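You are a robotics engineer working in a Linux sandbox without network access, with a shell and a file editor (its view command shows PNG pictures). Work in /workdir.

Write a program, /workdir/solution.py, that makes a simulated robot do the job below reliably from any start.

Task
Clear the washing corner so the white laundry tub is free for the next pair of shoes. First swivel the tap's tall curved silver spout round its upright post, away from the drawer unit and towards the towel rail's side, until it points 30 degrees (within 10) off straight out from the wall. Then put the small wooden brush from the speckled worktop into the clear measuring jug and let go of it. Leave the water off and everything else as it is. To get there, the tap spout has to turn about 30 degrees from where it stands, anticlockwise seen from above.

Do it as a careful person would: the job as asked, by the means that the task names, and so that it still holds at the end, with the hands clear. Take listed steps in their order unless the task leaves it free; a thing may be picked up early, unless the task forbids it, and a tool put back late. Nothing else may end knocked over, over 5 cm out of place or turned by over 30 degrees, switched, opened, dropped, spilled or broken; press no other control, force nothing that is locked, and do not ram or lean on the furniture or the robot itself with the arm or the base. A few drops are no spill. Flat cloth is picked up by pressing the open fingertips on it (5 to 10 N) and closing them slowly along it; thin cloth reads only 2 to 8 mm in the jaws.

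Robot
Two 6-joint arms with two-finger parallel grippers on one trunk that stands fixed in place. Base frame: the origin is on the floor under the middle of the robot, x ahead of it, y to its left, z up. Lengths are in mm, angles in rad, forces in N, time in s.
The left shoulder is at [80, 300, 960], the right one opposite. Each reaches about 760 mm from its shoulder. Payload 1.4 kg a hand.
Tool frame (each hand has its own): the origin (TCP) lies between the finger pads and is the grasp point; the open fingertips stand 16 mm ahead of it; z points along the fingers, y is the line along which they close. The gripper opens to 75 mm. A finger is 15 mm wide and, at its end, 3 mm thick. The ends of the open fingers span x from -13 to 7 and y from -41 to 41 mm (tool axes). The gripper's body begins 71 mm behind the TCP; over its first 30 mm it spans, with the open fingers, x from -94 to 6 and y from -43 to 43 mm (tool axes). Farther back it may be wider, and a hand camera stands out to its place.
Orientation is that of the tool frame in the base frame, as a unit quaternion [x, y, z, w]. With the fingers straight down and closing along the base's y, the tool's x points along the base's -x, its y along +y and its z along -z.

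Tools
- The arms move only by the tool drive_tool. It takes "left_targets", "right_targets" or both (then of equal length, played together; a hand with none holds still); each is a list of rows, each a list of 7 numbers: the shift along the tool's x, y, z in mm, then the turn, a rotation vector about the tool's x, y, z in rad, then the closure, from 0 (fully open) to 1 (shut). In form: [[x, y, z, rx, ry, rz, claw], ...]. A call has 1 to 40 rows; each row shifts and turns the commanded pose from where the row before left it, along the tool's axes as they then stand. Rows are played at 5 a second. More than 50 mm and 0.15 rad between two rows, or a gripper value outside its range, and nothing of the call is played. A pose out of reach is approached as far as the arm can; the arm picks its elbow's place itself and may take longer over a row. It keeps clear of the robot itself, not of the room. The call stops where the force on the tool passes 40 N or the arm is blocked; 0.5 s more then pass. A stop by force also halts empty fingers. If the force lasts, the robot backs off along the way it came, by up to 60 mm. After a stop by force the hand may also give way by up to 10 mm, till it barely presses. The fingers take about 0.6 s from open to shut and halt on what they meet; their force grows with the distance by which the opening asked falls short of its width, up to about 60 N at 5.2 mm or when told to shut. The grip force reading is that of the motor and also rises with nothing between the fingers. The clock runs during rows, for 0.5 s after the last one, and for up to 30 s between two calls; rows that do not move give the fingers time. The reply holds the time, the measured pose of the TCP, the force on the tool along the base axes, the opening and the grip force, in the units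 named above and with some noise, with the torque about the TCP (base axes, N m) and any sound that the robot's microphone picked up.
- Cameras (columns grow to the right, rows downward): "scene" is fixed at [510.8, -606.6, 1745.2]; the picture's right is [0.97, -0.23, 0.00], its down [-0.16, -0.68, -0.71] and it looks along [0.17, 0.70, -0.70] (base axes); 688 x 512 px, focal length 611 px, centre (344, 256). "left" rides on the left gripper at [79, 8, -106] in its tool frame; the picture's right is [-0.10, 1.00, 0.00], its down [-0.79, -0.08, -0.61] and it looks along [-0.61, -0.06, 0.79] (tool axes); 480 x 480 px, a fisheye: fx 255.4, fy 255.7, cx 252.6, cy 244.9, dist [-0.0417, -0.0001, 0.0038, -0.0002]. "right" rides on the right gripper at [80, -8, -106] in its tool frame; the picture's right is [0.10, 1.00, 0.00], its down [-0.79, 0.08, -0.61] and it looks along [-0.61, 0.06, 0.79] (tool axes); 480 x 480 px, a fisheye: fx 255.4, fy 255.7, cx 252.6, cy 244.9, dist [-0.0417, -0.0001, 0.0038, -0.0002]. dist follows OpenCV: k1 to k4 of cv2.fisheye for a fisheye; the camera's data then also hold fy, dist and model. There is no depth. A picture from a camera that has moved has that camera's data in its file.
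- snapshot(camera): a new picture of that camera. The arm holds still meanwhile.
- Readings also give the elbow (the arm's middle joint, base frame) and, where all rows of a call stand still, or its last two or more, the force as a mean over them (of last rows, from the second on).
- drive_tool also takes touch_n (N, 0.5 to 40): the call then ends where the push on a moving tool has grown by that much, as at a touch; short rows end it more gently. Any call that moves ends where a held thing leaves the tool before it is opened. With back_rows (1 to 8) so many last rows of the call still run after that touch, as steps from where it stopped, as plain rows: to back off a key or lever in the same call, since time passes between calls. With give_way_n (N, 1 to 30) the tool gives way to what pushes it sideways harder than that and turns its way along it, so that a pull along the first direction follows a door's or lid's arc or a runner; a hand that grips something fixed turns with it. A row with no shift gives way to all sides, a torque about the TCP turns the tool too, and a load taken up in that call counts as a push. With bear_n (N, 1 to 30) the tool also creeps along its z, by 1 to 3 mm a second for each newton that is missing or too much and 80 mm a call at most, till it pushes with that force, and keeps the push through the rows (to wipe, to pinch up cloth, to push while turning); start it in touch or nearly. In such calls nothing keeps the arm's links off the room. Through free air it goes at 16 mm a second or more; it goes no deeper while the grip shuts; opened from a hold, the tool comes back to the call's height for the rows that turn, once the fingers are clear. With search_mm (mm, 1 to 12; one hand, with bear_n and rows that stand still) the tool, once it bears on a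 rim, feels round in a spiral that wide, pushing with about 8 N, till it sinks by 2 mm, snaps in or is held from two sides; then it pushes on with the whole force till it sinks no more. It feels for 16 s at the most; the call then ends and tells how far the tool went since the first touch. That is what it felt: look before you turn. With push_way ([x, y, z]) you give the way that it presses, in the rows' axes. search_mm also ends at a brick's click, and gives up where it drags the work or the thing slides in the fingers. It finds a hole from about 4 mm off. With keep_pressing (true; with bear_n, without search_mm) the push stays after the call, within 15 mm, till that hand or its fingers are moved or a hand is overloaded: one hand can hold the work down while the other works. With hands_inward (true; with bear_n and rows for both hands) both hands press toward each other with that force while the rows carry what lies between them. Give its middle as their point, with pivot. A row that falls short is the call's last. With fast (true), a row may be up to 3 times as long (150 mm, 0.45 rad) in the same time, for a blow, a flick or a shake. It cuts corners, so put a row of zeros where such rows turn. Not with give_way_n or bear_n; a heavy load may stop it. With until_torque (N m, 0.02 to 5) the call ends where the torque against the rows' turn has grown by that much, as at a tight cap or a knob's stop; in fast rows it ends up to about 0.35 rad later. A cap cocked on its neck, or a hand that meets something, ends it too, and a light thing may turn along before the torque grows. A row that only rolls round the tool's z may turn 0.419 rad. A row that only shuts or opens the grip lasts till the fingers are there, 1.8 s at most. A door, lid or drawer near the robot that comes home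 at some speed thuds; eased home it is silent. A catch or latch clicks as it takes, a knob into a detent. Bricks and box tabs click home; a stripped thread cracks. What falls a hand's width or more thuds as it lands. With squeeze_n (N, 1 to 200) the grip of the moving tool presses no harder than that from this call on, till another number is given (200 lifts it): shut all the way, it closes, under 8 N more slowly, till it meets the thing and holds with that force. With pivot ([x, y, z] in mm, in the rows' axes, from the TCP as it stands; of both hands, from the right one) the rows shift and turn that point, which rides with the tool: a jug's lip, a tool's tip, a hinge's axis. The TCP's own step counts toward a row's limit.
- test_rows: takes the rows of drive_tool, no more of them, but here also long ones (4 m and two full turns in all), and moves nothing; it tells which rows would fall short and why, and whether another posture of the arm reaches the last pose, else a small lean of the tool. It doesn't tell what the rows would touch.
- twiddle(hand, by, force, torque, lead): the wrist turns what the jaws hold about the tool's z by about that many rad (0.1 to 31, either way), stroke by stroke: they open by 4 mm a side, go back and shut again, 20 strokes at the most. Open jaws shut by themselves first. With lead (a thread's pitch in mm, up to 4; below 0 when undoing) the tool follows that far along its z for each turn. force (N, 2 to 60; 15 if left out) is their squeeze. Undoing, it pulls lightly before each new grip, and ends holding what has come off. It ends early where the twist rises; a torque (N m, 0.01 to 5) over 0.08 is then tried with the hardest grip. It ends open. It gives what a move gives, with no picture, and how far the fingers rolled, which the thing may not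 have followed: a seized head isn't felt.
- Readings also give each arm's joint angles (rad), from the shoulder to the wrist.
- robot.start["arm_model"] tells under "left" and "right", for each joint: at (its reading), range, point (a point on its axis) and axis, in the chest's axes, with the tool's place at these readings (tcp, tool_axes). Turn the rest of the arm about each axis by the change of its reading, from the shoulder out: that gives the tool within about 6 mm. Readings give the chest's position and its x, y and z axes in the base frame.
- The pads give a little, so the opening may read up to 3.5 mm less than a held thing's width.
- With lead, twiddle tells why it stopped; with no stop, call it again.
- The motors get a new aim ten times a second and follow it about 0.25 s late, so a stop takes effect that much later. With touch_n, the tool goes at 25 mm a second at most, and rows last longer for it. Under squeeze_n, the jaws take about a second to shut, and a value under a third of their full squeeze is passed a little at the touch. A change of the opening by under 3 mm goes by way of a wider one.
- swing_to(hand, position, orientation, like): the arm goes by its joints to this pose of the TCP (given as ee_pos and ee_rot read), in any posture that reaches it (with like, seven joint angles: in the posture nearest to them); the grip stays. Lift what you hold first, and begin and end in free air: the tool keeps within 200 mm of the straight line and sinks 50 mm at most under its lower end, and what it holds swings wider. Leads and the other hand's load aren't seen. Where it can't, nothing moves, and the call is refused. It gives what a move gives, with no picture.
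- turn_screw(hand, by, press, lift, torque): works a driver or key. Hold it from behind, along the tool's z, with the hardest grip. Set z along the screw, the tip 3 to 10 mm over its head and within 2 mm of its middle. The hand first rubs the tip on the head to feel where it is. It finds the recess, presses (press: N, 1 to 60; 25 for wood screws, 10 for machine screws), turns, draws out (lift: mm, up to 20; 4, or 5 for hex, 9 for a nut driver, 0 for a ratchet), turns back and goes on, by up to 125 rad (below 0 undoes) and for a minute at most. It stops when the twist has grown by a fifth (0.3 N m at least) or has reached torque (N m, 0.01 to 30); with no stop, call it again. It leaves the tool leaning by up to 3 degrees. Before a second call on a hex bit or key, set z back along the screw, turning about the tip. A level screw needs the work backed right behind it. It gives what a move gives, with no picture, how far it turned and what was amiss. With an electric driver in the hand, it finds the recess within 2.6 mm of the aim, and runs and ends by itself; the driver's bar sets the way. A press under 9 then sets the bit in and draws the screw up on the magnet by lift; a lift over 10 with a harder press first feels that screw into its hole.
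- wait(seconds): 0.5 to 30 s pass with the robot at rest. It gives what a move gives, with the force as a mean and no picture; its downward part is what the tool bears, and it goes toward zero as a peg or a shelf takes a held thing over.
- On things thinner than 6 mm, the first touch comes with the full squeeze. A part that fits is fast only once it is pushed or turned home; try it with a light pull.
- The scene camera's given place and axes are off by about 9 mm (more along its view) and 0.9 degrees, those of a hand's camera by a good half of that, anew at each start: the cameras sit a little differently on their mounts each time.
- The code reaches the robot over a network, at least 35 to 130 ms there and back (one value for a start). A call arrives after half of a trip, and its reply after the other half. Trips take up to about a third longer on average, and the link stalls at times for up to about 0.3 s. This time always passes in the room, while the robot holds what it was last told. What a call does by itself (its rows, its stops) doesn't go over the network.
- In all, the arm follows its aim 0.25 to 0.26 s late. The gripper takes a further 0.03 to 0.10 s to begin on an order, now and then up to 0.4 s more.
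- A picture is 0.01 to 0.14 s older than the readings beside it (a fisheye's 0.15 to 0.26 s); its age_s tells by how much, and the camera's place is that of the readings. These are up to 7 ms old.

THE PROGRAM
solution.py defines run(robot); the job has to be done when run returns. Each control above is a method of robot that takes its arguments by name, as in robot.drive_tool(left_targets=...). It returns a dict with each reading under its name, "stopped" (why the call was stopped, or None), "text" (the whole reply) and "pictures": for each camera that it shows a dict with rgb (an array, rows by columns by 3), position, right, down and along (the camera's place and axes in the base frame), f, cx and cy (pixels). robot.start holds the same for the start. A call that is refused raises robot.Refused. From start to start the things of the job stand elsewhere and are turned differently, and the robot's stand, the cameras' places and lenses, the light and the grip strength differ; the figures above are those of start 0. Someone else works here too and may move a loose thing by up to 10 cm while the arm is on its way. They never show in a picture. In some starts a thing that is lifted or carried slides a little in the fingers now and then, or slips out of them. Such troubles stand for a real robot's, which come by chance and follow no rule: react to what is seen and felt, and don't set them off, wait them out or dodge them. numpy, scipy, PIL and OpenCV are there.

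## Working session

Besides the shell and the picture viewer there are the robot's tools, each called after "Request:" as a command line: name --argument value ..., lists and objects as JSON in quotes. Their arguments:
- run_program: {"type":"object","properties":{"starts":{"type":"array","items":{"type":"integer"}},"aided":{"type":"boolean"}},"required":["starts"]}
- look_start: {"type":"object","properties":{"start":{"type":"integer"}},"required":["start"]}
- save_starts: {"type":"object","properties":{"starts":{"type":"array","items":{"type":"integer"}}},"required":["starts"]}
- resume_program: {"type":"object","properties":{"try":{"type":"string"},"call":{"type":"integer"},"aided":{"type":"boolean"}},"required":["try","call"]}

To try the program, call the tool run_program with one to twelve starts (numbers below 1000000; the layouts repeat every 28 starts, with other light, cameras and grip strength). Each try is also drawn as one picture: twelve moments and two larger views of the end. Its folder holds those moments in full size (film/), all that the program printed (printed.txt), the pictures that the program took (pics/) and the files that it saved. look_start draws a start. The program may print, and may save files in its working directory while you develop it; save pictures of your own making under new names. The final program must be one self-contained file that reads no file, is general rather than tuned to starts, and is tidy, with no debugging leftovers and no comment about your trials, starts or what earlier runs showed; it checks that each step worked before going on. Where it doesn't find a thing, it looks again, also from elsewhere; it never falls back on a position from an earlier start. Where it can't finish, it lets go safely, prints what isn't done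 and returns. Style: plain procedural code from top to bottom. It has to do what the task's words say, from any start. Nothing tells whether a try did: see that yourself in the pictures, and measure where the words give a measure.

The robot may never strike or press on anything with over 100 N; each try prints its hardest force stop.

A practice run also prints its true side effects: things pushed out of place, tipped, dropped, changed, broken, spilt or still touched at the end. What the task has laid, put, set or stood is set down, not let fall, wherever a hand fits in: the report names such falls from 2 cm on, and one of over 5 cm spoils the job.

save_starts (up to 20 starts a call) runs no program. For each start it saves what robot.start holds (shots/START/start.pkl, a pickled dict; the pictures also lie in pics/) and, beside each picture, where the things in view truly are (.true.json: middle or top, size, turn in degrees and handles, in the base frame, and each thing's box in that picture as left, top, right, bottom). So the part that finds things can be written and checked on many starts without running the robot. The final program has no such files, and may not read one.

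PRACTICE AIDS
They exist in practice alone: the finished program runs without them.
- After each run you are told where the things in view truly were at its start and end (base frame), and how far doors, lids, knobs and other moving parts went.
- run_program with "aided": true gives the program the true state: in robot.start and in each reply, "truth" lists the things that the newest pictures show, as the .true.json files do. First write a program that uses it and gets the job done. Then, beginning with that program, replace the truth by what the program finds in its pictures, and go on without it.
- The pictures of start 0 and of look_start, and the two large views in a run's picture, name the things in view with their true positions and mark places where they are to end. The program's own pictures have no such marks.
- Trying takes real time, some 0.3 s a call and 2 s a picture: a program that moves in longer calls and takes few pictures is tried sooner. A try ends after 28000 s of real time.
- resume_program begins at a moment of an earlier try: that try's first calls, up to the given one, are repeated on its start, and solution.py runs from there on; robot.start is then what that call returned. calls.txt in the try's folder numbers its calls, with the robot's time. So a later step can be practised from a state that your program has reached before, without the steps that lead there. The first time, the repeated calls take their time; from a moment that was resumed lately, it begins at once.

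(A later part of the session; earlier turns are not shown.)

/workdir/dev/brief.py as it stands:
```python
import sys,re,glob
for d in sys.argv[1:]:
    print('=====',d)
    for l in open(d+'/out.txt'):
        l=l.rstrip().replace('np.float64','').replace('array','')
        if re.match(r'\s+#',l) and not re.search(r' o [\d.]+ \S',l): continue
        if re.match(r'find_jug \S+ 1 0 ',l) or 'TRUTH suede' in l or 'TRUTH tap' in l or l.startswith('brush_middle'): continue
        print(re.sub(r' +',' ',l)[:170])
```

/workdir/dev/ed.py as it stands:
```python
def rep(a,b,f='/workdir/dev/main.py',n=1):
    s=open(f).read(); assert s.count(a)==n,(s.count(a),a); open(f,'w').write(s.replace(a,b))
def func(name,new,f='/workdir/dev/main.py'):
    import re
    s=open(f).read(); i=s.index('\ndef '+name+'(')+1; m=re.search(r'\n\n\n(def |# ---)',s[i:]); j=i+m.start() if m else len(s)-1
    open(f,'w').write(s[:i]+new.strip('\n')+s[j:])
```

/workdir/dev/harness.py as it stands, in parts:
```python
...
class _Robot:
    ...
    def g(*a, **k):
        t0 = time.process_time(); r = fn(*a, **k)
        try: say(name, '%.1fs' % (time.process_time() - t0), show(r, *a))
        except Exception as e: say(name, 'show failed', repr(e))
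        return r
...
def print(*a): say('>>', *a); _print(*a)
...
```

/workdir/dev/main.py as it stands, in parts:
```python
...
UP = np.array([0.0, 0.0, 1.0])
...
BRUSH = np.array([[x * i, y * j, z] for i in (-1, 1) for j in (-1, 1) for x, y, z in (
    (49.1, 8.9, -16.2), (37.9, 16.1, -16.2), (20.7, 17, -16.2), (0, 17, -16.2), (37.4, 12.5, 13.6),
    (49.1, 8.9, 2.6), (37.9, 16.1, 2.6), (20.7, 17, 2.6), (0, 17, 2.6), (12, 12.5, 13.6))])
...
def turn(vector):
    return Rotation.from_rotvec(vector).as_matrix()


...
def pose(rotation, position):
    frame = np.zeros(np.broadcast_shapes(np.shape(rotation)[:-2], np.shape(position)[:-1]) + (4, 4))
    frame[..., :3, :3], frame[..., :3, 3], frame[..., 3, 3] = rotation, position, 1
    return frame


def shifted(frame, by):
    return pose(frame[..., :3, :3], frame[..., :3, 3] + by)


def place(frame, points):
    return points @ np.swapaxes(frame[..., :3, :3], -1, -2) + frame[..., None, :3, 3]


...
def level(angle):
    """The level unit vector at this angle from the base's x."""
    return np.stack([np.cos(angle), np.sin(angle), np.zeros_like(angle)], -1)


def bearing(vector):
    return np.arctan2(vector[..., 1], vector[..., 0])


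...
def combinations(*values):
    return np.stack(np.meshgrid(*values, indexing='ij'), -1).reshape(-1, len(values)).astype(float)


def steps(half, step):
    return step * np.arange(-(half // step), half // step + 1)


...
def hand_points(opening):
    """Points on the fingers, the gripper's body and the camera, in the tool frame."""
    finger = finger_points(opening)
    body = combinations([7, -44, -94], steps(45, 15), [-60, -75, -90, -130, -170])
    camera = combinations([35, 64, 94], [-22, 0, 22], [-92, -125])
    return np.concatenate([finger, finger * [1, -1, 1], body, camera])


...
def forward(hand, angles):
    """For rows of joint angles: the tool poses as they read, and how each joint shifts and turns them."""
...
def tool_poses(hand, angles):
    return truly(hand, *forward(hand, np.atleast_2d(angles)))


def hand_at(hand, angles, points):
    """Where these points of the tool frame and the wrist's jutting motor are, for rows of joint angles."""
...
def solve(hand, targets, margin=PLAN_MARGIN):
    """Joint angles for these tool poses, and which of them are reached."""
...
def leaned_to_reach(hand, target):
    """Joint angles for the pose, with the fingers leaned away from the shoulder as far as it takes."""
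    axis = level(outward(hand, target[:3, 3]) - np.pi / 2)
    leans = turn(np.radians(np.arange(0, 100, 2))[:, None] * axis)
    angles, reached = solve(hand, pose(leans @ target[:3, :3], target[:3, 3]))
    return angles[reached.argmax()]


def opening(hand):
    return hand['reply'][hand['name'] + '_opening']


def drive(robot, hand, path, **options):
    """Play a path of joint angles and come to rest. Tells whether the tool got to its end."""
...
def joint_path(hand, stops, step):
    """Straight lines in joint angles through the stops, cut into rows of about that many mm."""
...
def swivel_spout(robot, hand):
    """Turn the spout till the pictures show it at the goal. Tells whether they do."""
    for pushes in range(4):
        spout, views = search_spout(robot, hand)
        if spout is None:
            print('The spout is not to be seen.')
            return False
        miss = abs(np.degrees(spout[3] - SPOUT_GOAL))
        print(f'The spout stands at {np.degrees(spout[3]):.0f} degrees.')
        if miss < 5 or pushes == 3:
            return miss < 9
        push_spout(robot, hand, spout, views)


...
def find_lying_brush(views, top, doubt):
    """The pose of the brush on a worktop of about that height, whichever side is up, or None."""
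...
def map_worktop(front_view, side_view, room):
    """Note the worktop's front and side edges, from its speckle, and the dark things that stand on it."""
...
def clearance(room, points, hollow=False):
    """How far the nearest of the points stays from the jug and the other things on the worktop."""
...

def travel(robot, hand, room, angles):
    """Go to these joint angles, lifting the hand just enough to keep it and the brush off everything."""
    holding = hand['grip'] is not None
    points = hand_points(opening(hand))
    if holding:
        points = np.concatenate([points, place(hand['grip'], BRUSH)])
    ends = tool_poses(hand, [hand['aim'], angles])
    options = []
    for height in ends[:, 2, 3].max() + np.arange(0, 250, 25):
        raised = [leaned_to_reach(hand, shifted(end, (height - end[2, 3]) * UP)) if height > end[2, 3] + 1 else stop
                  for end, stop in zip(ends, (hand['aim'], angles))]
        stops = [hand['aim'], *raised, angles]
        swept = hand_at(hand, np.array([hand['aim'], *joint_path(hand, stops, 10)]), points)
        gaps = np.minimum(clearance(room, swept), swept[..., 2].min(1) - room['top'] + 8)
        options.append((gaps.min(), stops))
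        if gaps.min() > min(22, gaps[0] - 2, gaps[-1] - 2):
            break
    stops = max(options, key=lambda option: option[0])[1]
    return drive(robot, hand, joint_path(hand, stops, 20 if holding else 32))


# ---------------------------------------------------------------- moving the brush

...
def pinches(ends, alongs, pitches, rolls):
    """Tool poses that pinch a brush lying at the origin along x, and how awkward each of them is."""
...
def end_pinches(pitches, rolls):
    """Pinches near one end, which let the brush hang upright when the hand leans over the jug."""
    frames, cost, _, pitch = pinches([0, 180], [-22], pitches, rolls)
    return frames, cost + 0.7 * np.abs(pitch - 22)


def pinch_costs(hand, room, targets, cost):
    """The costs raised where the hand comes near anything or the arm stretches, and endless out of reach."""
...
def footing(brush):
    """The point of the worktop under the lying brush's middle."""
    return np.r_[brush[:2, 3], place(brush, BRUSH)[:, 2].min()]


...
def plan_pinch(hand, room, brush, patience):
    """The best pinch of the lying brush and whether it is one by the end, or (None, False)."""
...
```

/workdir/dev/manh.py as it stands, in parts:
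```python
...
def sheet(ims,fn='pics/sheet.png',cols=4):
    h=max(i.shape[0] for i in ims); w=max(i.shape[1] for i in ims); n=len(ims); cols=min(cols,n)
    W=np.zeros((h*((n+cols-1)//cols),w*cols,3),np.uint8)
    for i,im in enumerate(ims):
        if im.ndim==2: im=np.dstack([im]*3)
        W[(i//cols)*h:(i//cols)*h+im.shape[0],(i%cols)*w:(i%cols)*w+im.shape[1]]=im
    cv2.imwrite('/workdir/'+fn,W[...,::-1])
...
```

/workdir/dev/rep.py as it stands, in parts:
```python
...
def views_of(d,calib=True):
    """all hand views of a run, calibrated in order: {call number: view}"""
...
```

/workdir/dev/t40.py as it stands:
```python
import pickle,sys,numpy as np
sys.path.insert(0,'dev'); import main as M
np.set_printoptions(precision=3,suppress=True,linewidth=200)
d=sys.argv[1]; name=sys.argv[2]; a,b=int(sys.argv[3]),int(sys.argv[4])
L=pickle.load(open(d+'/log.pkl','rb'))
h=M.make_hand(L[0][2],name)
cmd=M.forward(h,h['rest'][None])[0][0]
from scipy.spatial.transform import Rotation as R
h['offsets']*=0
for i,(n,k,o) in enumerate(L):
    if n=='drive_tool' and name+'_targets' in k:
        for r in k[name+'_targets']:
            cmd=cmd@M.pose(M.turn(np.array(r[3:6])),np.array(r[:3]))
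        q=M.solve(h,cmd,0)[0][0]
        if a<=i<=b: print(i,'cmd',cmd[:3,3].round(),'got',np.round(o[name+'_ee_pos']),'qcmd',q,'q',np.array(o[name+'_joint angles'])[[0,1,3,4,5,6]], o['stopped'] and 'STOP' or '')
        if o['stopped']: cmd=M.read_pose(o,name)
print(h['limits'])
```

Request:
run_program --starts '[77,78,91,105]' --aided true

```text
start 77: the program ran to its end; ended at 165 s after 98 calls; force stops 0; side effects: none; picture: runs/019_start77/film.png
truly, at the start (base frame, mm): tap spout middle [917.0, -250.0, 1130.0], turned to 0.0 degrees (shut 0.0, open 60.0); suede brush middle [503.0, 182.0, 885.0], turned -90.0 degrees; measuring jug middle [680.0, 238.0, 942.0], turned -178.0 degrees; kettle switch middle [623.0, 419.0, 908.0], turned to 0.0 degrees (shut 0.0, open 14.0); top drawer middle [692.0, 360.0, 744.0], slid to 0.0 (shut 0.0, open 445.0); kettle base middle [679.0, 516.0, 881.0], turned -60.0 degrees; kettle middle [695.0, 488.0, 984.0], turned -60.0 degrees; kettle lid middle [681.0, 513.0, 1085.0], turned to -0.0 degrees (shut 0.0, open 82.0); second drawer middle [692.0, 360.0, 609.0], slid to 0.0 (shut 0.0, open 445.0)
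truly, at the end (base frame, mm): tap spout middle [924.0, -282.0, 1130.0], turned to 23.9 degrees (shut 0.0, open 60.0); suede brush middle [673.0, 245.0, 922.0], turned -87.0 degrees; measuring jug middle [680.0, 238.0, 942.0], turned -178.0 degrees; kettle switch middle [623.0, 419.0, 908.0], turned to 0.0 degrees (shut 0.0, open 14.0); kettle lid middle [681.0, 513.0, 1085.0], turned to -0.0 degrees (shut 0.0, open 82.0); kettle middle [695.0, 488.0, 984.0], turned -60.0 degrees; kettle base middle [679.0, 516.0, 881.0], turned -60.0 degrees; top drawer middle [692.0, 360.0, 744.0], slid to 0.0 (shut 0.0, open 445.0)
truly, parts that move: tap spout turns from 0 (shut) to 60 (open) degrees: 0 at the start, 0 to 23.9 on the way, 23.9 at the end; kettle switch turns from 0 (shut) to 14 (open) degrees: 0 at the start, 0 to 0 on the way, 0 at the end; top drawer slides from 0 (shut) to 445 (open) mm: 0 at the start, 0 to 0 on the way, 0 at the end; kettle lid turns from 0 (shut) to 82 (open) degrees: -0 at the start, -0 to -0 on the way, -0 at the end; second drawer slides from 0 (shut) to 445 (open) mm: 0 at the start, 0 to 0 on the way, 0 at the end; hot tap turns from 0 (shut) to 85 (open) degrees: 0 at the start, 0 to 0 on the way, 0 at the end; cold tap turns from 0 (shut) to 85 (open) degrees: -0 at the start, -0 to -0 on the way, -0 at the end
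The spout stands at 0 degrees.
The spout stands at 23 degrees.
The spout stands at 24 degrees.
The spout stands at 23 degrees.
Done: the spout is turned and the brush is in the jug.

start 78: the program ran to its end; ended at 158 s after 92 calls; force stops 0; side effects: none; picture: runs/019_start78/film.png
truly, at the start (base frame, mm): tap spout middle [917.0, -300.0, 1130.0], turned to 0.0 degrees (shut 0.0, open 60.0); suede brush middle [520.0, 70.0, 885.0], turned -180.0 degrees; measuring jug middle [697.0, 100.0, 942.0], turned -123.0 degrees; kettle switch middle [623.0, 369.0, 908.0], turned to 0.0 degrees (shut 0.0, open 14.0); kettle base middle [679.0, 466.0, 881.0], turned -60.0 degrees; top drawer middle [692.0, 310.0, 744.0], slid to 0.0 (shut 0.0, open 445.0); kettle middle [695.0, 438.0, 984.0], turned -60.0 degrees; kettle lid middle [681.0, 463.0, 1085.0], turned to -0.0 degrees (shut 0.0, open 82.0); second drawer middle [692.0, 310.0, 609.0], slid to 0.0 (shut 0.0, open 445.0)
truly, at the end (base frame, mm): tap spout middle [928.0, -340.0, 1130.0], turned to 30.8 degrees (shut 0.0, open 60.0); suede brush middle [686.0, 126.0, 924.0], turned 118.0 degrees; measuring jug middle [696.0, 100.0, 942.0], turned -123.0 degrees; kettle switch middle [623.0, 369.0, 908.0], turned to 0.0 degrees (shut 0.0, open 14.0); kettle lid middle [681.0, 463.0, 1085.0], turned to -0.0 degrees (shut 0.0, open 82.0); kettle middle [695.0, 438.0, 984.0], turned -60.0 degrees; kettle base middle [679.0, 466.0, 881.0], turned -60.0 degrees; top drawer middle [692.0, 310.0, 744.0], slid to 0.0 (shut 0.0, open 445.0)
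truly, parts that move: tap spout turns from 0 (shut) to 60 (open) degrees: 0 at the start, 0 to 30.8 on the way, 30.8 at the end; kettle switch turns from 0 (shut) to 14 (open) degrees: 0 at the start, 0 to 0 on the way, 0 at the end; top drawer slides from 0 (shut) to 445 (open) mm: 0 at the start, 0 to 0 on the way, 0 at the end; kettle lid turns from 0 (shut) to 82 (open) degrees: -0 at the start, -0 to -0 on the way, -0 at the end; second drawer slides from 0 (shut) to 445 (open) mm: 0 at the start, 0 to 0 on the way, 0 at the end; hot tap turns from 0 (shut) to 85 (open) degrees: 0 at the start, 0 to 0 on the way, 0 at the end; cold tap turns from 0 (shut) to 85 (open) degrees: -0 at the start, -0 to -0 on the way, -0 at the end
The spout stands at -0 degrees.
The spout stands at 30 degrees.
Done: the spout is turned and the brush is in the jug.

start 91: the program ran to its end; ended at 116 s after 67 calls; force stops 0; side effects: none; picture: runs/019_start91/film.png
truly, at the start (base frame, mm): tap spout middle [917.0, -350.0, 1130.0], turned to 0.0 degrees (shut 0.0, open 60.0); suede brush middle [503.0, 87.0, 885.0], turned -89.0 degrees; measuring jug middle [696.0, 39.0, 942.0], turned 54.0 degrees; kettle switch middle [623.0, 319.0, 908.0], turned to 0.0 degrees (shut 0.0, open 14.0); kettle base middle [679.0, 416.0, 881.0], turned -60.0 degrees; kettle middle [695.0, 388.0, 984.0], turned -60.0 degrees; top drawer middle [692.0, 260.0, 744.0], slid to 0.0 (shut 0.0, open 445.0); kettle lid middle [681.0, 413.0, 1085.0], turned to -0.0 degrees (shut 0.0, open 82.0); second drawer middle [692.0, 260.0, 609.0], slid to 0.0 (shut 0.0, open 445.0)
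truly, at the end (base frame, mm): tap spout middle [928.0, -389.0, 1130.0], turned to 30.0 degrees (shut 0.0, open 60.0); suede brush middle [669.0, 34.0, 921.0], turned -24.0 degrees; measuring jug middle [695.0, 39.0, 942.0], turned 54.0 degrees; kettle switch middle [623.0, 319.0, 908.0], turned to 0.0 degrees (shut 0.0, open 14.0); kettle lid middle [681.0, 413.0, 1085.0], turned to -0.0 degrees (shut 0.0, open 82.0); kettle middle [695.0, 388.0, 984.0], turned -60.0 degrees; kettle base middle [679.0, 416.0, 881.0], turned -60.0 degrees; top drawer middle [692.0, 260.0, 744.0], slid to 0.0 (shut 0.0, open 445.0)
truly, parts that move: tap spout turns from 0 (shut) to 60 (open) degrees: 0 at the start, 0 to 30 on the way, 30 at the end; kettle switch turns from 0 (shut) to 14 (open) degrees: 0 at the start, 0 to 0 on the way, 0 at the end; top drawer slides from 0 (shut) to 445 (open) mm: 0 at the start, 0 to 0 on the way, 0 at the end; kettle lid turns from 0 (shut) to 82 (open) degrees: -0 at the start, -0 to -0 on the way, -0 at the end; second drawer slides from 0 (shut) to 445 (open) mm: 0 at the start, 0 to 0 on the way, 0 at the end; hot tap turns from 0 (shut) to 85 (open) degrees: 0 at the start, 0 to 0 on the way, 0 at the end; cold tap turns from 0 (shut) to 85 (open) degrees: -0 at the start, -0 to -0 on the way, -0 at the end
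The spout stands at 0 degrees.
The spout stands at 31 degrees.
Done: the spout is turned and the brush is in the jug.

start 105: the program ran to its end; ended at 171 s after 98 calls; force stops 0; side effects: none; picture: runs/019_start105/film.png
truly, at the start (base frame, mm): tap spout middle [917.0, -250.0, 1130.0], turned to 0.0 degrees (shut 0.0, open 60.0); suede brush middle [503.0, 182.0, 885.0], turned -90.0 degrees; measuring jug middle [680.0, 238.0, 942.0], turned -178.0 degrees; kettle switch middle [623.0, 419.0, 908.0], turned to 0.0 degrees (shut 0.0, open 14.0); top drawer middle [692.0, 360.0, 744.0], slid to 0.0 (shut 0.0, open 445.0); kettle base middle [679.0, 516.0, 881.0], turned -60.0 degrees; kettle middle [695.0, 488.0, 984.0], turned -60.0 degrees; kettle lid middle [681.0, 513.0, 1085.0], turned to -0.0 degrees (shut 0.0, open 82.0); second drawer middle [692.0, 360.0, 609.0], slid to 0.0 (shut 0.0, open 445.0)
truly, at the end (base frame, mm): tap spout middle [924.0, -281.0, 1130.0], turned to 23.8 degrees (shut 0.0, open 60.0); suede brush middle [681.0, 255.0, 923.0], turned -57.0 degrees; measuring jug middle [679.0, 238.0, 942.0], turned -178.0 degrees; kettle switch middle [623.0, 419.0, 908.0], turned to 0.0 degrees (shut 0.0, open 14.0); kettle lid middle [681.0, 513.0, 1085.0], turned to -0.0 degrees (shut 0.0, open 82.0); kettle middle [695.0, 488.0, 984.0], turned -60.0 degrees; kettle base middle [679.0, 516.0, 881.0], turned -60.0 degrees; top drawer middle [692.0, 360.0, 744.0], slid to 0.0 (shut 0.0, open 445.0)
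truly, parts that move: tap spout turns from 0 (shut) to 60 (open) degrees: 0 at the start, 0 to 23.8 on the way, 23.8 at the end; kettle switch turns from 0 (shut) to 14 (open) degrees: 0 at the start, 0 to 0 on the way, 0 at the end; top drawer slides from 0 (shut) to 445 (open) mm: 0 at the start, 0 to 0 on the way, 0 at the end; kettle lid turns from 0 (shut) to 82 (open) degrees: -0 at the start, -0 to -0 on the way, -0 at the end; second drawer slides from 0 (shut) to 445 (open) mm: 0 at the start, 0 to 0 on the way, 0 at the end; hot tap turns from 0 (shut) to 85 (open) degrees: 0 at the start, 0 to 0 on the way, 0 at the end; cold tap turns from 0 (shut) to 85 (open) degrees: -0 at the start, -0 to -0 on the way, -0 at the end
The spout stands at 1 degrees.
The spout stands at 23 degrees.
The spout stands at 23 degrees.
The spout stands at 23 degrees.
Done: the spout is turned and the brush is in the jug.
```

```bash
cd /workdir; sed -n '14,42p' runs/019_start77/out.txt | cut -c1-150; python3 dev/t40.py runs/019_start77 right 11 22 | head -11; python3 dev/brief.py runs/013_start71 runs/013_start83 | grep -v "find_spout\|mount_shift\|map_worktop\|find_handle\|The spout" | cut -c1-130
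```

```text
   #10 snapshot {'camera': 'right'}
find_spout 0.6s [ 995.  -248.8  940.     0. ] err [  0.    1.2 -10.    0. ]
>> The spout stands at 0 degrees.
   #11 17.5 r 9 [ 754. -252. 1044.] F [-7. -1.  1.] o 75.0 
   #12 snapshot {'camera': 'right'}
find_spout 0.2s [ 996.  -248.8  939.     0. ] err [  1.    1.2 -11.    0. ]
   #13 21.0 r 13 [ 825. -248. 1058.] F [12.  1.  0.] o 75.0 
   #14 22.9 r 7 [ 826. -271. 1060.] F [8. 0. 0.] o 75.0 
   #15 25.3 r 9 [ 826. -299. 1057.] F [ 0.  1. -1.] o 75.0 
      TRUTH tap spout [918.0, -259.0, 1130.0] None None 6.5
   #16 27.7 r 9 [ 824. -345. 1056.] F [0. 0. 0.] o 75.0 
      TRUTH tap spout [922.0, -276.0, 1130.0] None None 19.8
   #17 29.3 r 5 [ 823. -373. 1057.] F [2. 1. 1.] o 75.0 
      TRUTH tap spout [923.0, -280.0, 1130.0] None None 23.0
   #18 30.3 r 2 [ 823. -375. 1057.] F [6. 0. 0.] o 75.0 
   #19 31.2 r 2 [ 823. -375. 1056.] F [ 1. -0.  0.] o 75.0 
   #20 33.6 r 9 [ 812. -357. 1029.] F [-9. -0. -2.] o 75.0 
   #21 36.2 r 10 [ 748. -346. 1018.] F [ 5. -0. -1.] o 75.0 
   #22 38.5 r 8 [ 618. -182. 1064.] F [4. 1. 1.] o 75.0 
   #23 snapshot {'camera': 'right'}
   #24 41.2 r 10 [ 612. -444. 1072.] F [-2.  2.  1.] o 75.0 
   #25 snapshot {'camera': 'right'}
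find_spout 0.6s [ 999.  -250.8  941.    22.8] err [ 4.  -0.8 -9.  -0.2]
>> The spout stands at 23 degrees.
   #26 44.2 r 8 [ 756. -321. 1039.] F [-5. -0.  1.] o 75.0 
   #27 snapshot {'camera': 'right'}
find_spout 0.2s [ 998.  -250.8  941.    22.8] err [ 3.  -0.8 -9.  -0.2]
   #28 47.6 r 13 [ 828. -324. 1046.] F [14. -0. -0.] o 75.0 
   #29 49.6 r 7 [ 825. -344. 1052.] F [11.  0. -3.] o 75.0 
11 cmd [ 757. -253. 1042.] got [ 754. -252. 1044.] qcmd [ 0.059  0.878  1.342 -0.887  1.556  0.066] q [ 0.059  0.86   1.358 -0.878  1.548  0.061] 
13 cmd [ 823. -249. 1063.] got [ 825. -248. 1058.] qcmd [ 0.06   1.234  0.569 -0.471  1.557  0.065] q [ 0.059  1.246  0.552 -0.452  1.548  0.059] 
14 cmd [ 825. -275. 1064.] got [ 826. -271. 1060.] qcmd [ 0.026  1.243  0.55  -0.461  1.557  0.065] q [ 0.031  1.251  0.539 -0.452  1.557  0.065] 
15 cmd [ 825. -311. 1063.] got [ 826. -299. 1057.] qcmd [-0.001  1.238  0.561 -0.468  1.641  0.037] q [ 0.01   1.244  0.567 -0.469  1.623  0.042] 
16 cmd [ 824. -352. 1060.] got [ 824. -345. 1056.] qcmd [-0.058  1.238  0.574 -0.481  1.63   0.04 ] q [-0.051  1.239  0.583 -0.485  1.62   0.042] 
17 cmd [ 823. -375. 1058.] got [ 823. -373. 1057.] qcmd [-0.086  1.25   0.559 -0.478  1.638  0.037] q [-0.084  1.25   0.564 -0.48   1.632  0.04 ] 
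18 cmd [ 823. -377. 1056.] got [ 823. -375. 1057.] qcmd [-0.086  1.257  0.552 -0.478  1.648  0.034] q [-0.086  1.253  0.555 -0.475  1.639  0.04 ] 
19 cmd [ 823. -377. 1056.] got [ 823. -375. 1056.] qcmd [-0.086  1.257  0.552 -0.478  1.648  0.034] q [-0.086  1.255  0.555 -0.475  1.639  0.04 ] 
20 cmd [ 812. -355. 1052.] got [ 812. -357. 1029.] qcmd [-0.05   1.148  0.787 -0.605  1.682  0.022] q [-0.054  1.159  0.817 -0.604  1.676  0.033] 
21 cmd [ 746. -344. 1029.] got [ 748. -346. 1018.] qcmd [-0.034  0.866  1.425 -0.961  1.697  0.017] q [-0.04   0.885  1.421 -0.956  1.688  0.024] 
22 cmd [ 614. -183. 1068.] got [ 618. -182. 1064.] qcmd [ 0.365  0.378  1.556 -0.057  2.181  0.187] q [ 0.363  0.391  1.56  -0.08   2.171  0.185] 
===== runs/013_start71
 TRUTH measuring jug [642.0, 200.0, 942.0] -12.0 0 None
find_lying_brush 0.3s [524.9 66.5 882.6] 1 up 1.0 err (([ 4.9, -3.5, -2.4]), (0.7))
find_jug 0.4s 3 250 [634. 202. 867.6] 16.5 err [ 6.1 -1. -2.4]
find_lying_brush 0.4s [524.9 66.5 882.6] 1 up 1.0 err (([ 4.9, -3.5, -2.4]), (0.7))
plan_pinch 0.9s [547.2 66.8 882. ] z [ 37. 0. -93.] x [-93. -1. -37.] False
find_lying_brush 0.1s [522.1 68.7 892.3] -0 up 1.0 err (([ 2.1, -1.3, 7.3]), (-0.2))
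jug_moved 0.2s False
confirm_brush 0.1s [521.6 69.3 890.5] -1 up 1.0 err (([ 1.6, -0.7, 5.5]), (-0.6))
check_grip 0.1s [ 20.6 0. -10.2] t -22 world err [ 2.3 -0.6 5.3] offs [ 0.1 0.2 0.2 2. -0. -1.6]
plan_set_down 2.6s [539.6 329.2 885.5] z [ 9. 36. -93.] x [-23. -90. -37.]
find_jug 0.4s 3 250 [633. 203. 868.1] 17.5 err [ 5.1 0. -1.9]
find_lying_brush 0.3s [536.4 305.5 884.6] -103 up 1.0 err (([ 4.4, -0.5, -0.4]), (2.3))
plan_pinch 1.0s [535.4 301.1 882.3] z [ 1. 3. -100.] x [-22. -97. -3.] False
find_lying_brush 0.1s [532.5 303.2 889.1] -105 up 1.0 err (([ 0.5, -2.8, 4.1]), (-0.1))
jug_moved 0.2s False
confirm_brush 0.1s [534. 303.3 888.3] -105 up 1.0 err (([ 2. , -2.7, 3.3]), (-0.2))
check_grip 0.1s [-5.2 0. 1.1] t -2 world err [ 1.8 -2.9 2.6] offs [ 0.3 0.2 0.2 2. 0.2 -1.5]
plan_set_down 2.4s [509.8 280.7 886.3] z [ 0. 3. -100.] x [ -3. -100. -3.]
find_jug 0.4s 3 250 [632. 203. 869.1] 17.2 err [ 4.1 0. -0.9]
find_lying_brush 0.4s [513.5 287.5 883.7] -92 up 1.0 err (([ 4.5, -1.5, -1.3]), (0.1))
plan_pinch 0.1s [514.4 313. 883.8] z [ 1. 17. -98.] x [ -3. -98. -17.] True
find_lying_brush 0.1s [510.9 286.1 887.9] -93 up 1.0 err (([ 1.9, -2.9, 2.9]), (-0.6))
jug_moved 0.2s False
confirm_brush 0.1s [510.6 286. 888.7] -93 up 1.0 err (([ 1.6, -3. , 3.7]), (-0.5))
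check_grip 0.1s [24.7 0. -3.1] t -9 world err [ 0.8 -2. 3. ] offs [ 0.7 0.2 0.2 2.1 0.4 -1.2]
find_jug 0.1s 1 130 [632. 200. 869.1] 18.9 err [ 4.1 -3. -0.9]
check_grip 0.1s [24.7 0. -3.1] t -9 world err [-0. -2. 3.7] offs [ 0.7 0.2 0.2 2. 0.4 -1.1]
plan_lowering 2.1s [ 643.8 197.9 1008.1] z [ 89. -15. -44.] x [-43. 8. -90.] from 1110.0 fall 65.0
check_grip 0.1s [24.7 0. -3.1] t -9 world err [-4.7 -1.7 0.1] offs [ 0.4 0.2 0.2 2.1 0.2 -1.3]
jug_moved 0.2s False
 TRUTH measuring jug [648.0, 199.0, 942.0] -11.0 0 None
find_jug 0.4s 3 250 [637. 201. 870.1] 17.8 err [ 3.1 -0.7 0.1]
>> Done: the spout is turned and the brush is in the jug.
===== runs/013_start83
 TRUTH measuring jug [607.0, 198.0, 942.0] -4.0 0 None
find_lying_brush 0.4s [507.7 37.6 876.5] -12 up -1.0 err (([-0.3, -2.4, -8.5]), (-0.1))
find_jug 0.4s 3 250 [593. 196.9 868.2] 17.7 err [ 0.4 -2.1 -1.8]
find_lying_brush 0.4s [507.7 37.6 876.5] -12 up -1.0 err (([-0.3, -2.4, -8.5]), (-0.1))
plan_pinch 1.0s [499.3 39.4 879.6] z [ 30. -6. -95.] x [-93. 20. -31.] False
find_lying_brush 0.1s [507.2 39.7 891.4] -13 up 1.0 err (([-0.8, -0.3, 6.4]), (-1.0))
jug_moved 0.2s False
confirm_brush 0.1s [508. 39.5 890.5] -13 up 1.0 err (([-0. , -0.5, 5.5]), (-1.4))
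check_grip 0.1s [-7.7 0. 1. ] t -18 world err [-0.6 -1.4 4.3] offs [-0. 0.1 0.1 0.7 -0.4 -0. ]
plan_set_down 3.1s [518.5 304.2 889. ] z [ 26. 20. -94.] x [-42. -86. -30.]
find_jug 0.4s 3 250 [591. 196.9 870.2] 17.5 err [-1.6 -2.1 0.2]
find_lying_brush 0.3s [522.8 308.7 874.5] 62 up -1.0 err (([ 0.8, -2.3, -10.5]), (2.0))
plan_pinch 0.1s [507.7 282.3 877.5] z [ 14. 12. -98.] x [45. 88. 17.] True
 TRUTH measuring jug [612.0, 196.0, 942.0] -2.0 0 None
find_lying_brush 0.1s [523.4 313.8 889. ] 60 up 1.0 err (([1.4, 2.8, 4. ]), (0.3))
>> The jug may have been moved.
jug_moved 0.2s True
 TRUTH measuring jug [613.0, 195.0, 942.0] -1.0 0 None
find_jug 0.4s 3 250 [597. 193.9 871.7] 17.5 err [-1.6 -1.4 1.7]
find_lying_brush 0.3s [524.2 309.1 883.5] 61 up 1.0 err (([ 2.2, -1.9, -1.5]), (1.3))
plan_pinch 0.1s [507.7 280.7 884.9] z [ 24. 30. -92.] x [42. 83. 37.] True
find_lying_brush 0.1s [522.6 312.9 889.6] 61 up 1.0 err (([0.6, 1.9, 4.6]), (0.6))
jug_moved 0.2s False
confirm_brush 0.1s [522.6 313.2 888.2] 60 up 1.0 err (([0.6, 2.2, 3.2]), (0.2))
check_grip 0.1s [29.6 0. 13.9] t 23 world err [1.6 2.1 2.2] offs [-0.4 0.1 0.1 0.8 -0.6 -0.3]
find_jug 0.1s 1 130 [599. 196.9 871.7] 20.0 err [0.4 1.6 1.7]
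check_grip 0.1s [29.6 0. 13.9] t 23 world err [0.1 2.1 0.2] offs [-0.3 0.1 0.1 0.8 -0.6 -0.2]
plan_lowering 2.5s [616.7 193.5 970.7] z [ 63. -12. -77.] x [-75. 14. -64.] from 1120.0 fall 14.0
check_grip 0.1s [29.6 0. 13.9] t 23 world err [1.2 1.8 1.3] offs [-0.4 0.1 0.1 0.7 -0.6 -0.3]
jug_moved 0.2s False
 TRUTH measuring jug [612.0, 195.0, 942.0] -1.0 0 None
find_jug 0.4s 3 250 [599. 193.9 870.7] 18.3 err [ 1.4 -1.4 0.7]
>> Done: the spout is turned and the brush is in the jug.
```

```bash
cd /workdir/dev && grep -n -B6 -A3 "TRUTH measuring jug \[612.0, 196" ../runs/013_start83/out.txt | cut -c1-150; cat > t49.py <<'E'
from rep import *
from scipy.spatial.transform import Rotation as R
d='/workdir/runs/013_start83'
V,H,L=views_of(d); h=H['left']
cs=[c for c in V if V[c]['hand']=='left']; print(cs)
room={'top':870,'jug':np.array([592.6,199,870]),'handle':np.radians(-4)}; map_worktop(V[cs[7]],V[cs[8]],room)
cmd=forward(h,h['rest'][None])[0][0]; h0=dict(h,offsets=np.zeros(6)); h0['limits']=h['limits'].copy(); h0['limits'][2,0]=.3
pts=hand_points(60)
for i,(n,k,o) in enumerate(L):
    if n=='drive_tool' and 'left_targets' in k:
        for r in k['left_targets']:
            cmd=cmd@pose(turn(np.array(r[3:6])),np.array(r[:3]))
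            if i in (int(sys.argv[1]),):
                q=solve(h0,cmd,0)[0]; P=hand_at(h,q,pts)[0]; g=clearance(room,P[:,None]); j=g.argmin()
                print(cmd[:3,3],q[0]*57.3,'gap %.0f'%g[j],j,pts[j] if j<len(pts) else 'motor',P[j])
E
n=$(grep -B3 "TRUTH measuring jug \[612.0, 196" ../runs/013_start83/out.txt | grep -o "#[0-9]* [0-9.]* l" | tail -1 | tr -d '#' | cut -d' ' -f1); python3 t49.py $n
```

```text
100-   #57 100.2 r 2 [ 589. -191. 1124.] F [6. 0. 3.] o 75.0 
101-   #58 snapshot {'camera': 'right'}
102-find_lying_brush 0.3s [522.8 308.7 874.5] 62 up -1.0 err (array([  0.8,  -2.3, -10.5]), np.float64(2.0))
103-   #59 102.1 l 4 [ 471.  340. 1120.] F [4. 1. 3.] o 60.5 
104-plan_pinch 0.1s [507.7 282.3 877.5] z [ 14.  12. -98.] x [45. 88. 17.] True
105-   #60 108.2 l 25 [507. 280. 940.] F [-2. -0.  1.] o 60.5 
106:      TRUTH measuring jug [612.0, 196.0, 942.0] -2.0 0 None
107-   #61 snapshot {'camera': 'left'}
108-find_lying_brush 0.1s [523.4 313.8 889. ] 60 up 1.0 err (array([1.4, 2.8, 4. ]), np.float64(0.3))
109-   #62 snapshot {'camera': 'right'}
[6, 27, 29, 31, 36, 39, 45, 52, 54, 56, 61, 65, 67, 69, 74, 77, 82, 86, 88, 99, 101, 103]
[ 469.3  340.2 1121.8] [ -9.6  22.   46.9  82.2  71.5 -35.5] gap 97 35 [-83.8  50.8 -49.8] [ 530.3  360.1 1209.8]
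[ 471.   338.9 1119.5] [ -8.3  22.   47.3  82.2  73.3 -40. ] gap 101 39 [-94.  53. -58.] [ 536.6  346.7 1221.5]
[ 472.9  337.3 1117.7] [ -6.9  22.   47.7  82.2  75.2 -44.4] gap 108 35 [-83.8  50.8 -49.8] [ 534.   336.4 1207.7]
[ 475.   335.6 1116.3] [ -5.6  21.9  48.1  82.1  77.1 -48.9] gap 116 35 [-83.8  50.8 -49.8] [ 535.   324.2 1206.1]
[ 477.2  333.6 1115.2] [ -4.2  22.   48.4  82.2  78.9 -53.4] gap 119 3 [-2. 33. 16.] [ 510.1  350.8 1108.5]
[ 479.5  331.4 1114.6] [ -2.9  21.9  48.8  82.1  80.8 -57.8] gap 119 5 [ 7.  35.2  7.8] [ 507.6  356.2 1113.6]
[ 481.9  328.8 1114.2] [ -1.6  21.9  49.2  82.1  82.7 -62.3] gap 118 9 [ 7.  37.4 -0.4] [ 510.1  353.4 1122.7]
[ 484.4  325.9 1114.2] [ -0.2  21.9  49.6  82.   84.5 -66.8] gap 117 1 [ 7. 33. 16.] [ 517.8  344.2 1107.8]
[ 487.   322.7 1114.4] [  1.1  21.8  50.   82.   86.4 -71.2] gap 118 1 [ 7. 33. 16.] [ 521.7  338.6 1109. ]
[ 489.6  319.  1114.9] [  2.5  21.8  50.5  81.9  88.3 -75.7] gap 118 1 [ 7. 33. 16.] [ 525.5  332.4 1110.3]
[ 492.2  315.  1115.6] [  3.8  21.8  50.9  81.9  90.2 -80.2] gap 120 1 [ 7. 33. 16.] [ 529.   325.7 1111.5]
[ 494.8  310.5 1116.5] [  5.2  21.7  51.3  81.8  92.  -84.6] gap 118 2 [-2. 30. 16.] [ 529.7  309.4 1111.7]
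[ 497.4  305.6 1117.5] [  6.5  21.7  51.6  81.9  93.9 -89.1] gap 114 2 [-2. 30. 16.] [ 532.2  302.  1112.4]
[ 499.9  300.2 1118.7] [  7.9  21.7  52.   81.8  95.8 -93.6] gap 111 2 [-2. 30. 16.] [ 534.2  294.1 1113. ]
[ 502.3  294.4 1120. ] [  9.2  21.7  52.4  81.8  97.6 -98.1] gap 108 2 [-2. 30. 16.] [ 536.   286.  1113.5]
[ 504.5  288.2 1121.3] [  10.5   21.7   52.8   81.7   99.5 -102.5] gap 105 2 [-2. 30. 16.] [ 537.4  277.5 1113.9]
[ 506.6  281.6 1122.6] [  11.9   21.6   53.3   81.7  101.4 -107. ] gap 103 2 [-2. 30. 16.] [ 538.4  268.7 1114.1]
[ 512.8  280.3 1096.5] [  11.8   22.7   57.2   78.9  101.  -107. ] gap 76 2 [-2. 30. 16.] [ 544.2  267.5 1086.9]
[ 517.1  279.5 1069.9] [  11.6   23.8   61.2   76.1  100.6 -107.1] gap 49 3 [-2. 33. 16.] [ 550.6  265.3 1059.8]
[ 519.3  279.1 1042.8] [  11.5   24.8   65.2   73.3  100.2 -107.1] gap 24 3 [-2. 33. 16.] [ 552.4  264.9 1031.6]
[ 519.4  279.1 1015.6] [  11.3   25.9   69.2   70.5   99.9 -107.2] gap 7 11 [-22.4  37.4  -0.4] [ 542.9  243.1 1015.2]
[517.5 279.5 988.3] [  11.2   27.    73.2   67.7   99.5 -107.2] gap 6 19 [-42.9  41.9 -16.9] [532.2 221.6 999.5]
[513.5 280.3 961.1] [  11.1   28.    77.2   64.9   99.1 -107.2] gap 12 145 [-44.  45. -60.] [ 523.1  215.1 1014.1]
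[507.4 281.5 934.2] [  10.9   29.1   81.1   62.1   98.7 -107.3] gap 15 37 [  7.  53. -58.] [549.5 257.3 994.1]
[507.4 281.5 934.2] [  10.9   29.1   81.1   62.1   98.7 -107.3] gap 15 37 [  7.  53. -58.] [549.5 257.3 994.1]
```

```bash
cd /workdir/dev && cat > p7.py <<'E'
from ed import *
func('travel','''def travel(robot, hand, room, angles):
    """Go to these joint angles, just high and wide enough to keep the hand and the brush off everything."""
    holding = hand['grip'] is not None
    points = hand_points(opening(hand))
    if holding:
        points = np.concatenate([points, place(hand['grip'], BRUSH)])
    ends = tool_poses(hand, [hand['aim'], angles])
    options = []
    for rise, slant in combinations(np.arange(0, 250, 25), [0, 0.25]):
        lifts = ends[:, 2, 3].max() + rise - ends[:, 2, 3]
        raised = shifted(ends, lifts[:, None] * (UP + slant * level(bearing(ends[:, :3, 3] - room['jug']))))
        stops = [leaned_to_reach(hand, target) if lift > 1 else stop
                 for target, lift, stop in zip(raised, lifts, (hand['aim'], angles))]
        stops = [hand['aim'], *stops, angles]
        swept = hand_at(hand, np.array([hand['aim'], *joint_path(hand, stops, 10)]), points)
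        gaps = np.minimum(clearance(room, swept), swept[..., 2].min(1) - room['top'] + 8)
        options.append((gaps.min() - rise / 100, stops))
        if gaps.min() > min(22, gaps[0] - 2, gaps[-1] - 2):
            break
    stops = max(options, key=lambda option: option[0])[1]
    return drive(robot, hand, joint_path(hand, stops, 20 if holding else 28))
''')
rep("""        if miss < 5 or pushes == 3:
""","""        if miss < 7.5 or pushes == 3:
""")
E
python3 p7.py; cat > t50.py <<'E'
from rep import *
d='/workdir/runs/013_start71'
V,H,L=views_of(d); h=H['left']
cs=[c for c in V if V[c]['hand']=='left']; print(cs)
room={'top':869,'jug':np.array([632,203,869.]),'handle':np.radians(-12)}; map_worktop(V[cs[7]],V[cs[8]],room)
print(room['front'],room['side'])
for xy,yaw in (((536,305),-103),((513,287),-92),((523,311),60),((510,300),65)):
    ground=pose(turn(np.radians(yaw)*UP),[*xy,869]); print(xy,yaw)
    for end in (0,180):
      out=[]
      for pitch in (-10,2,14,22,30):
        fr,cost,_,_=pinches([end],[-22],[pitch],steps(24,8)); T=ground@fr
        q,ok=solve(h,T); gap=clearance(room,hand_at(h,q,hand_points(60))); c=pinch_costs(h,room,T,cost+0.7*abs(pitch-22)); i=c.argmin()
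        out.append((pitch,round(float(c[i]),0),int(cost[i]),int(gap[i])) if ok.any() else (pitch,'X'))
      print('  ',end,out)
im=np.clip(room['free']*4,0,255).astype(np.uint8); cv2.imwrite('/workdir/pics/sheet.png',np.hstack([cv2.resize(im[::-1,::-1],(730,480)),V[cs[7]]['rgb'][...,1]]))
E
python3 t50.py
```

```text
[6, 27, 29, 31, 36, 39, 45, 53, 55, 57, 62, 65, 69, 77, 79, 81, 86, 89, 95, 98, 100, 111, 113, 115]
470 13
(536, 305) -103
   0 [(-10, 51.0, 0, 5), (2, 104.0, 0, 0), (14, 106.0, 10, 0), (22, 131.0, 41, 0), (30, 139.0, 43, 0)]
   180 [(-10, 30.0, 8, 24), (2, 22.0, 8, 25), (14, 15.0, 0, 15), (22, 13.0, 13, 21), (30, 19.0, 0, 13)]
(513, 287) -92
   0 [(-10, 42.0, 0, 10), (2, 104.0, 0, 0), (14, 96.0, 0, 0), (22, 90.0, 0, 0), (30, 96.0, 0, 0)]
   180 [(-10, 24.0, 0, 19), (2, 19.0, 0, 17), (14, 6.0, 0, 21), (22, 4.0, 0, 17), (30, 8.0, 0, 18)]
(523, 311) 60
   0 [(-10, 'X'), (2, 14.0, 0, 42), (14, 6.0, 0, 41), (22, 0.0, 0, 41), (30, 6.0, 0, 43)]
   180 [(-10, 23.0, 0, 19), (2, 112.0, 8, 0), (14, 134.0, 38, 0), (22, 158.0, 68, 0), (30, 'X')]
(510, 300) 65
   0 [(-10, 22.0, 0, 48), (2, 14.0, 0, 45), (14, 6.0, 0, 44), (22, 0.0, 0, 45), (30, 6.0, 0, 47)]
   180 [(-10, 29.0, 0, 16), (2, 104.0, 0, 0), (14, 106.0, 10, 0), (22, 131.0, 41, 0), (30, 166.0, 70, 0)]
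```

```bash
cd /workdir/dev && grep -h "find_handle\|map_worktop" ../runs/013_start71/out.txt; echo; for d in ../runs/01[1-9]*; do [ -f $d/out.txt ] && grep -h find_handle $d/out.txt | awk -v d=$d '{e=($3-$4+540)%360-180; if (e>12||e<-12) print d,$3,$4}'; done; grep -h find_handle ../runs/01[1-9]*/out.txt | wc -l
```

```text
find_handle 0.0s 348 348.0
map_worktop 0.1s 470 7 866.1
find_handle 0.0s 348 348.0
map_worktop 0.1s 470 11 867.1
find_handle 0.0s 348 348.0
map_worktop 0.1s 472 11 868.1
find_handle 0.0s 160 349.0
map_worktop 0.1s 468 9 869.1

../runs/011_start57 124 228.0
../runs/011_start57 256 228.0
../runs/012_start57 124 228.0
../runs/013_start71 160 349.0
../runs/019_start105 356 182.0
../runs/019_start77 348 182.0
../runs/019_start91 316 54.0
93
```

```bash
cd /workdir/dev && cat > t51.py <<'E'
from rep import *
d='/workdir/runs/013_start71'
V,H,L=views_of(d); h=H['left']; ims=[]
for cs,top,jug in (((27,29,31),866.1,[634,202,867.6]),((53,55,57),867.1,[633,203,868.1]),((77,79,81),868.1,[632,203,869.1])):
    room={'top':top,'jug':np.array(jug),'handle':np.radians(348)}; map_worktop(V[cs[0]],V[cs[1]],room)
    b=find_lying_brush([V[c] for c in cs],top,5); T,e=plan_pinch(h,room,b,36); print(b[:3,3],T[:3,3],T[:3,2]*100,e)
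    ims.append(cv2.resize(np.clip(room['free']*4,0,255).astype(np.uint8)[::-1,::-1],(570,375)))
cv2.imwrite('/workdir/pics/sheet.png',np.vstack([np.hstack(ims),np.hstack([cv2.resize(V[c]['rgb'][...,1],(570,570)) for c in (27,53,77)])]))
E
python3 t51.py; for s in 012_start57 019_start105 019_start77 019_start91; do echo $s $(grep -h find_handle ../runs/$s/out.txt | cut -d' ' -f3,4 | tr '\n' ';'); done
```

```text
[525.1  66.4 882.8] [517.5  66.3 882.2] [ 24.2   0.2 -97. ] False
[536.6 305.5 884.7] [532.5 287.5 882.5] [  0.8   3.4 -99.9] False
[513.5 287.5 884. ] [513.9 298.  883.2] [  0.1   3.5 -99.9] False
012_start57 124 228.0;224 228.0;
019_start105 356 182.0;184 182.0;
019_start77 180 182.0;348 182.0;
019_start91 44 54.0;316 54.0;
```

View /workdir/pics/sheet.png

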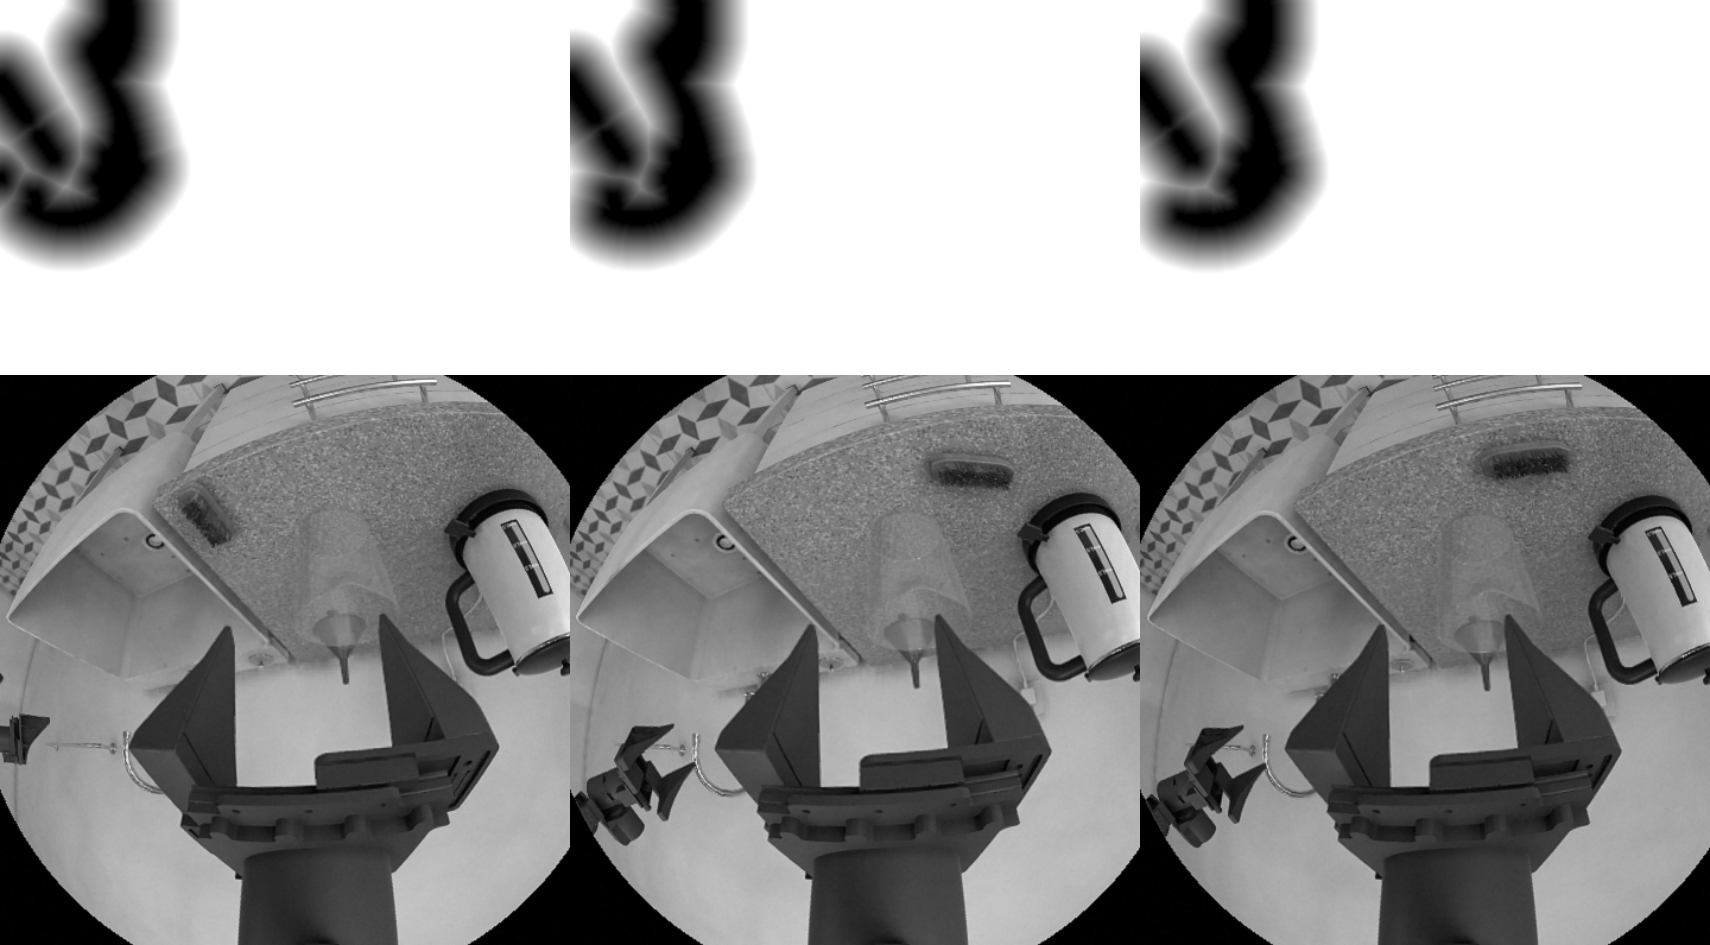

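```bash
cd /workdir/dev && cat > t52.py <<'E'
from rep import *
d='/workdir/runs/013_start71'
V,H,L=views_of(d); h=H['left']
for cs,top,jug in (((53,55,57),867.1,[633,203,868.1]),((77,79,81),868.1,[632,203,869.1])):
    room={'top':top,'jug':np.array(jug),'handle':np.radians(348)}; map_worktop(V[cs[0]],V[cs[1]],room)
    b=find_lying_brush([V[c] for c in cs],top,5); print(footing(b),np.degrees(bearing(b[:3,0])))
    ground = pose(turn(bearing(b[:3, 0]) * UP), footing(b))
    fr,cost=end_pinches(np.arange(-10,31,4),steps(24,4)); T=ground@fr; c=pinch_costs(h,room,T,cost); q,ok=solve(h,T)
    P=hand_at(h,q,hand_points(60)); pts=hand_points(60)
    for i in list(np.argsort(c)[:2])+list(np.argsort(cost)[:2]):
        g=clearance(room,P[i][:,None]); j=g.argmin()
        print('  ',round(c[i]),round(cost[i]),ok[i],q[i]*57.3,'gap %.0f'%g[j],pts[j] if j<len(pts) else 'motor',P[i,j]) if np.isfinite(c[i]) else print('   inf',round(cost[i]),ok[i],q[i]*57.3)
E
python3 t52.py
```

```text
[536.6 305.5 866.3] -102.7438591560529
   48 22 True [-5.7 49.6 54.2 70.7 99.3 73.1] gap 7 motor [ 684.7  367.6 1074. ]
   54 30 True [ 13.2  32.9  87.2  45.8 104.  -87.7] gap 8 motor [ 649.3  231.5 1021. ]
   inf 0 False [-15.9  72.8  34.4  84.   70.5  61.4]
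   90 0 True [ 15.9  45.9  68.9  64.3 111.8 -84.8] gap 0 motor [ 643.6  229.1 1002.8]
[513.5 287.5 867. ] -91.8726565512247
   38 19 True [ 13.5  35.6  80.1  55.4  97.3 -76.6] gap 10 motor [ 608.1  226.6 1024.5]
   39 17 True [ 15.   37.   78.9  56.3 101.4 -74.9] gap 9 motor [ 606.5  224.7 1023.4]
   90 0 True [-15.7  50.3  60.9  73.3  68.8  72.9] gap 0 motor [ 651.5  387.2 1004.8]
   90 0 True [ 18.3  50.1  61.3  73.  110.8 -70.5] gap 0 motor [ 599.5  222.1 1008.8]
```

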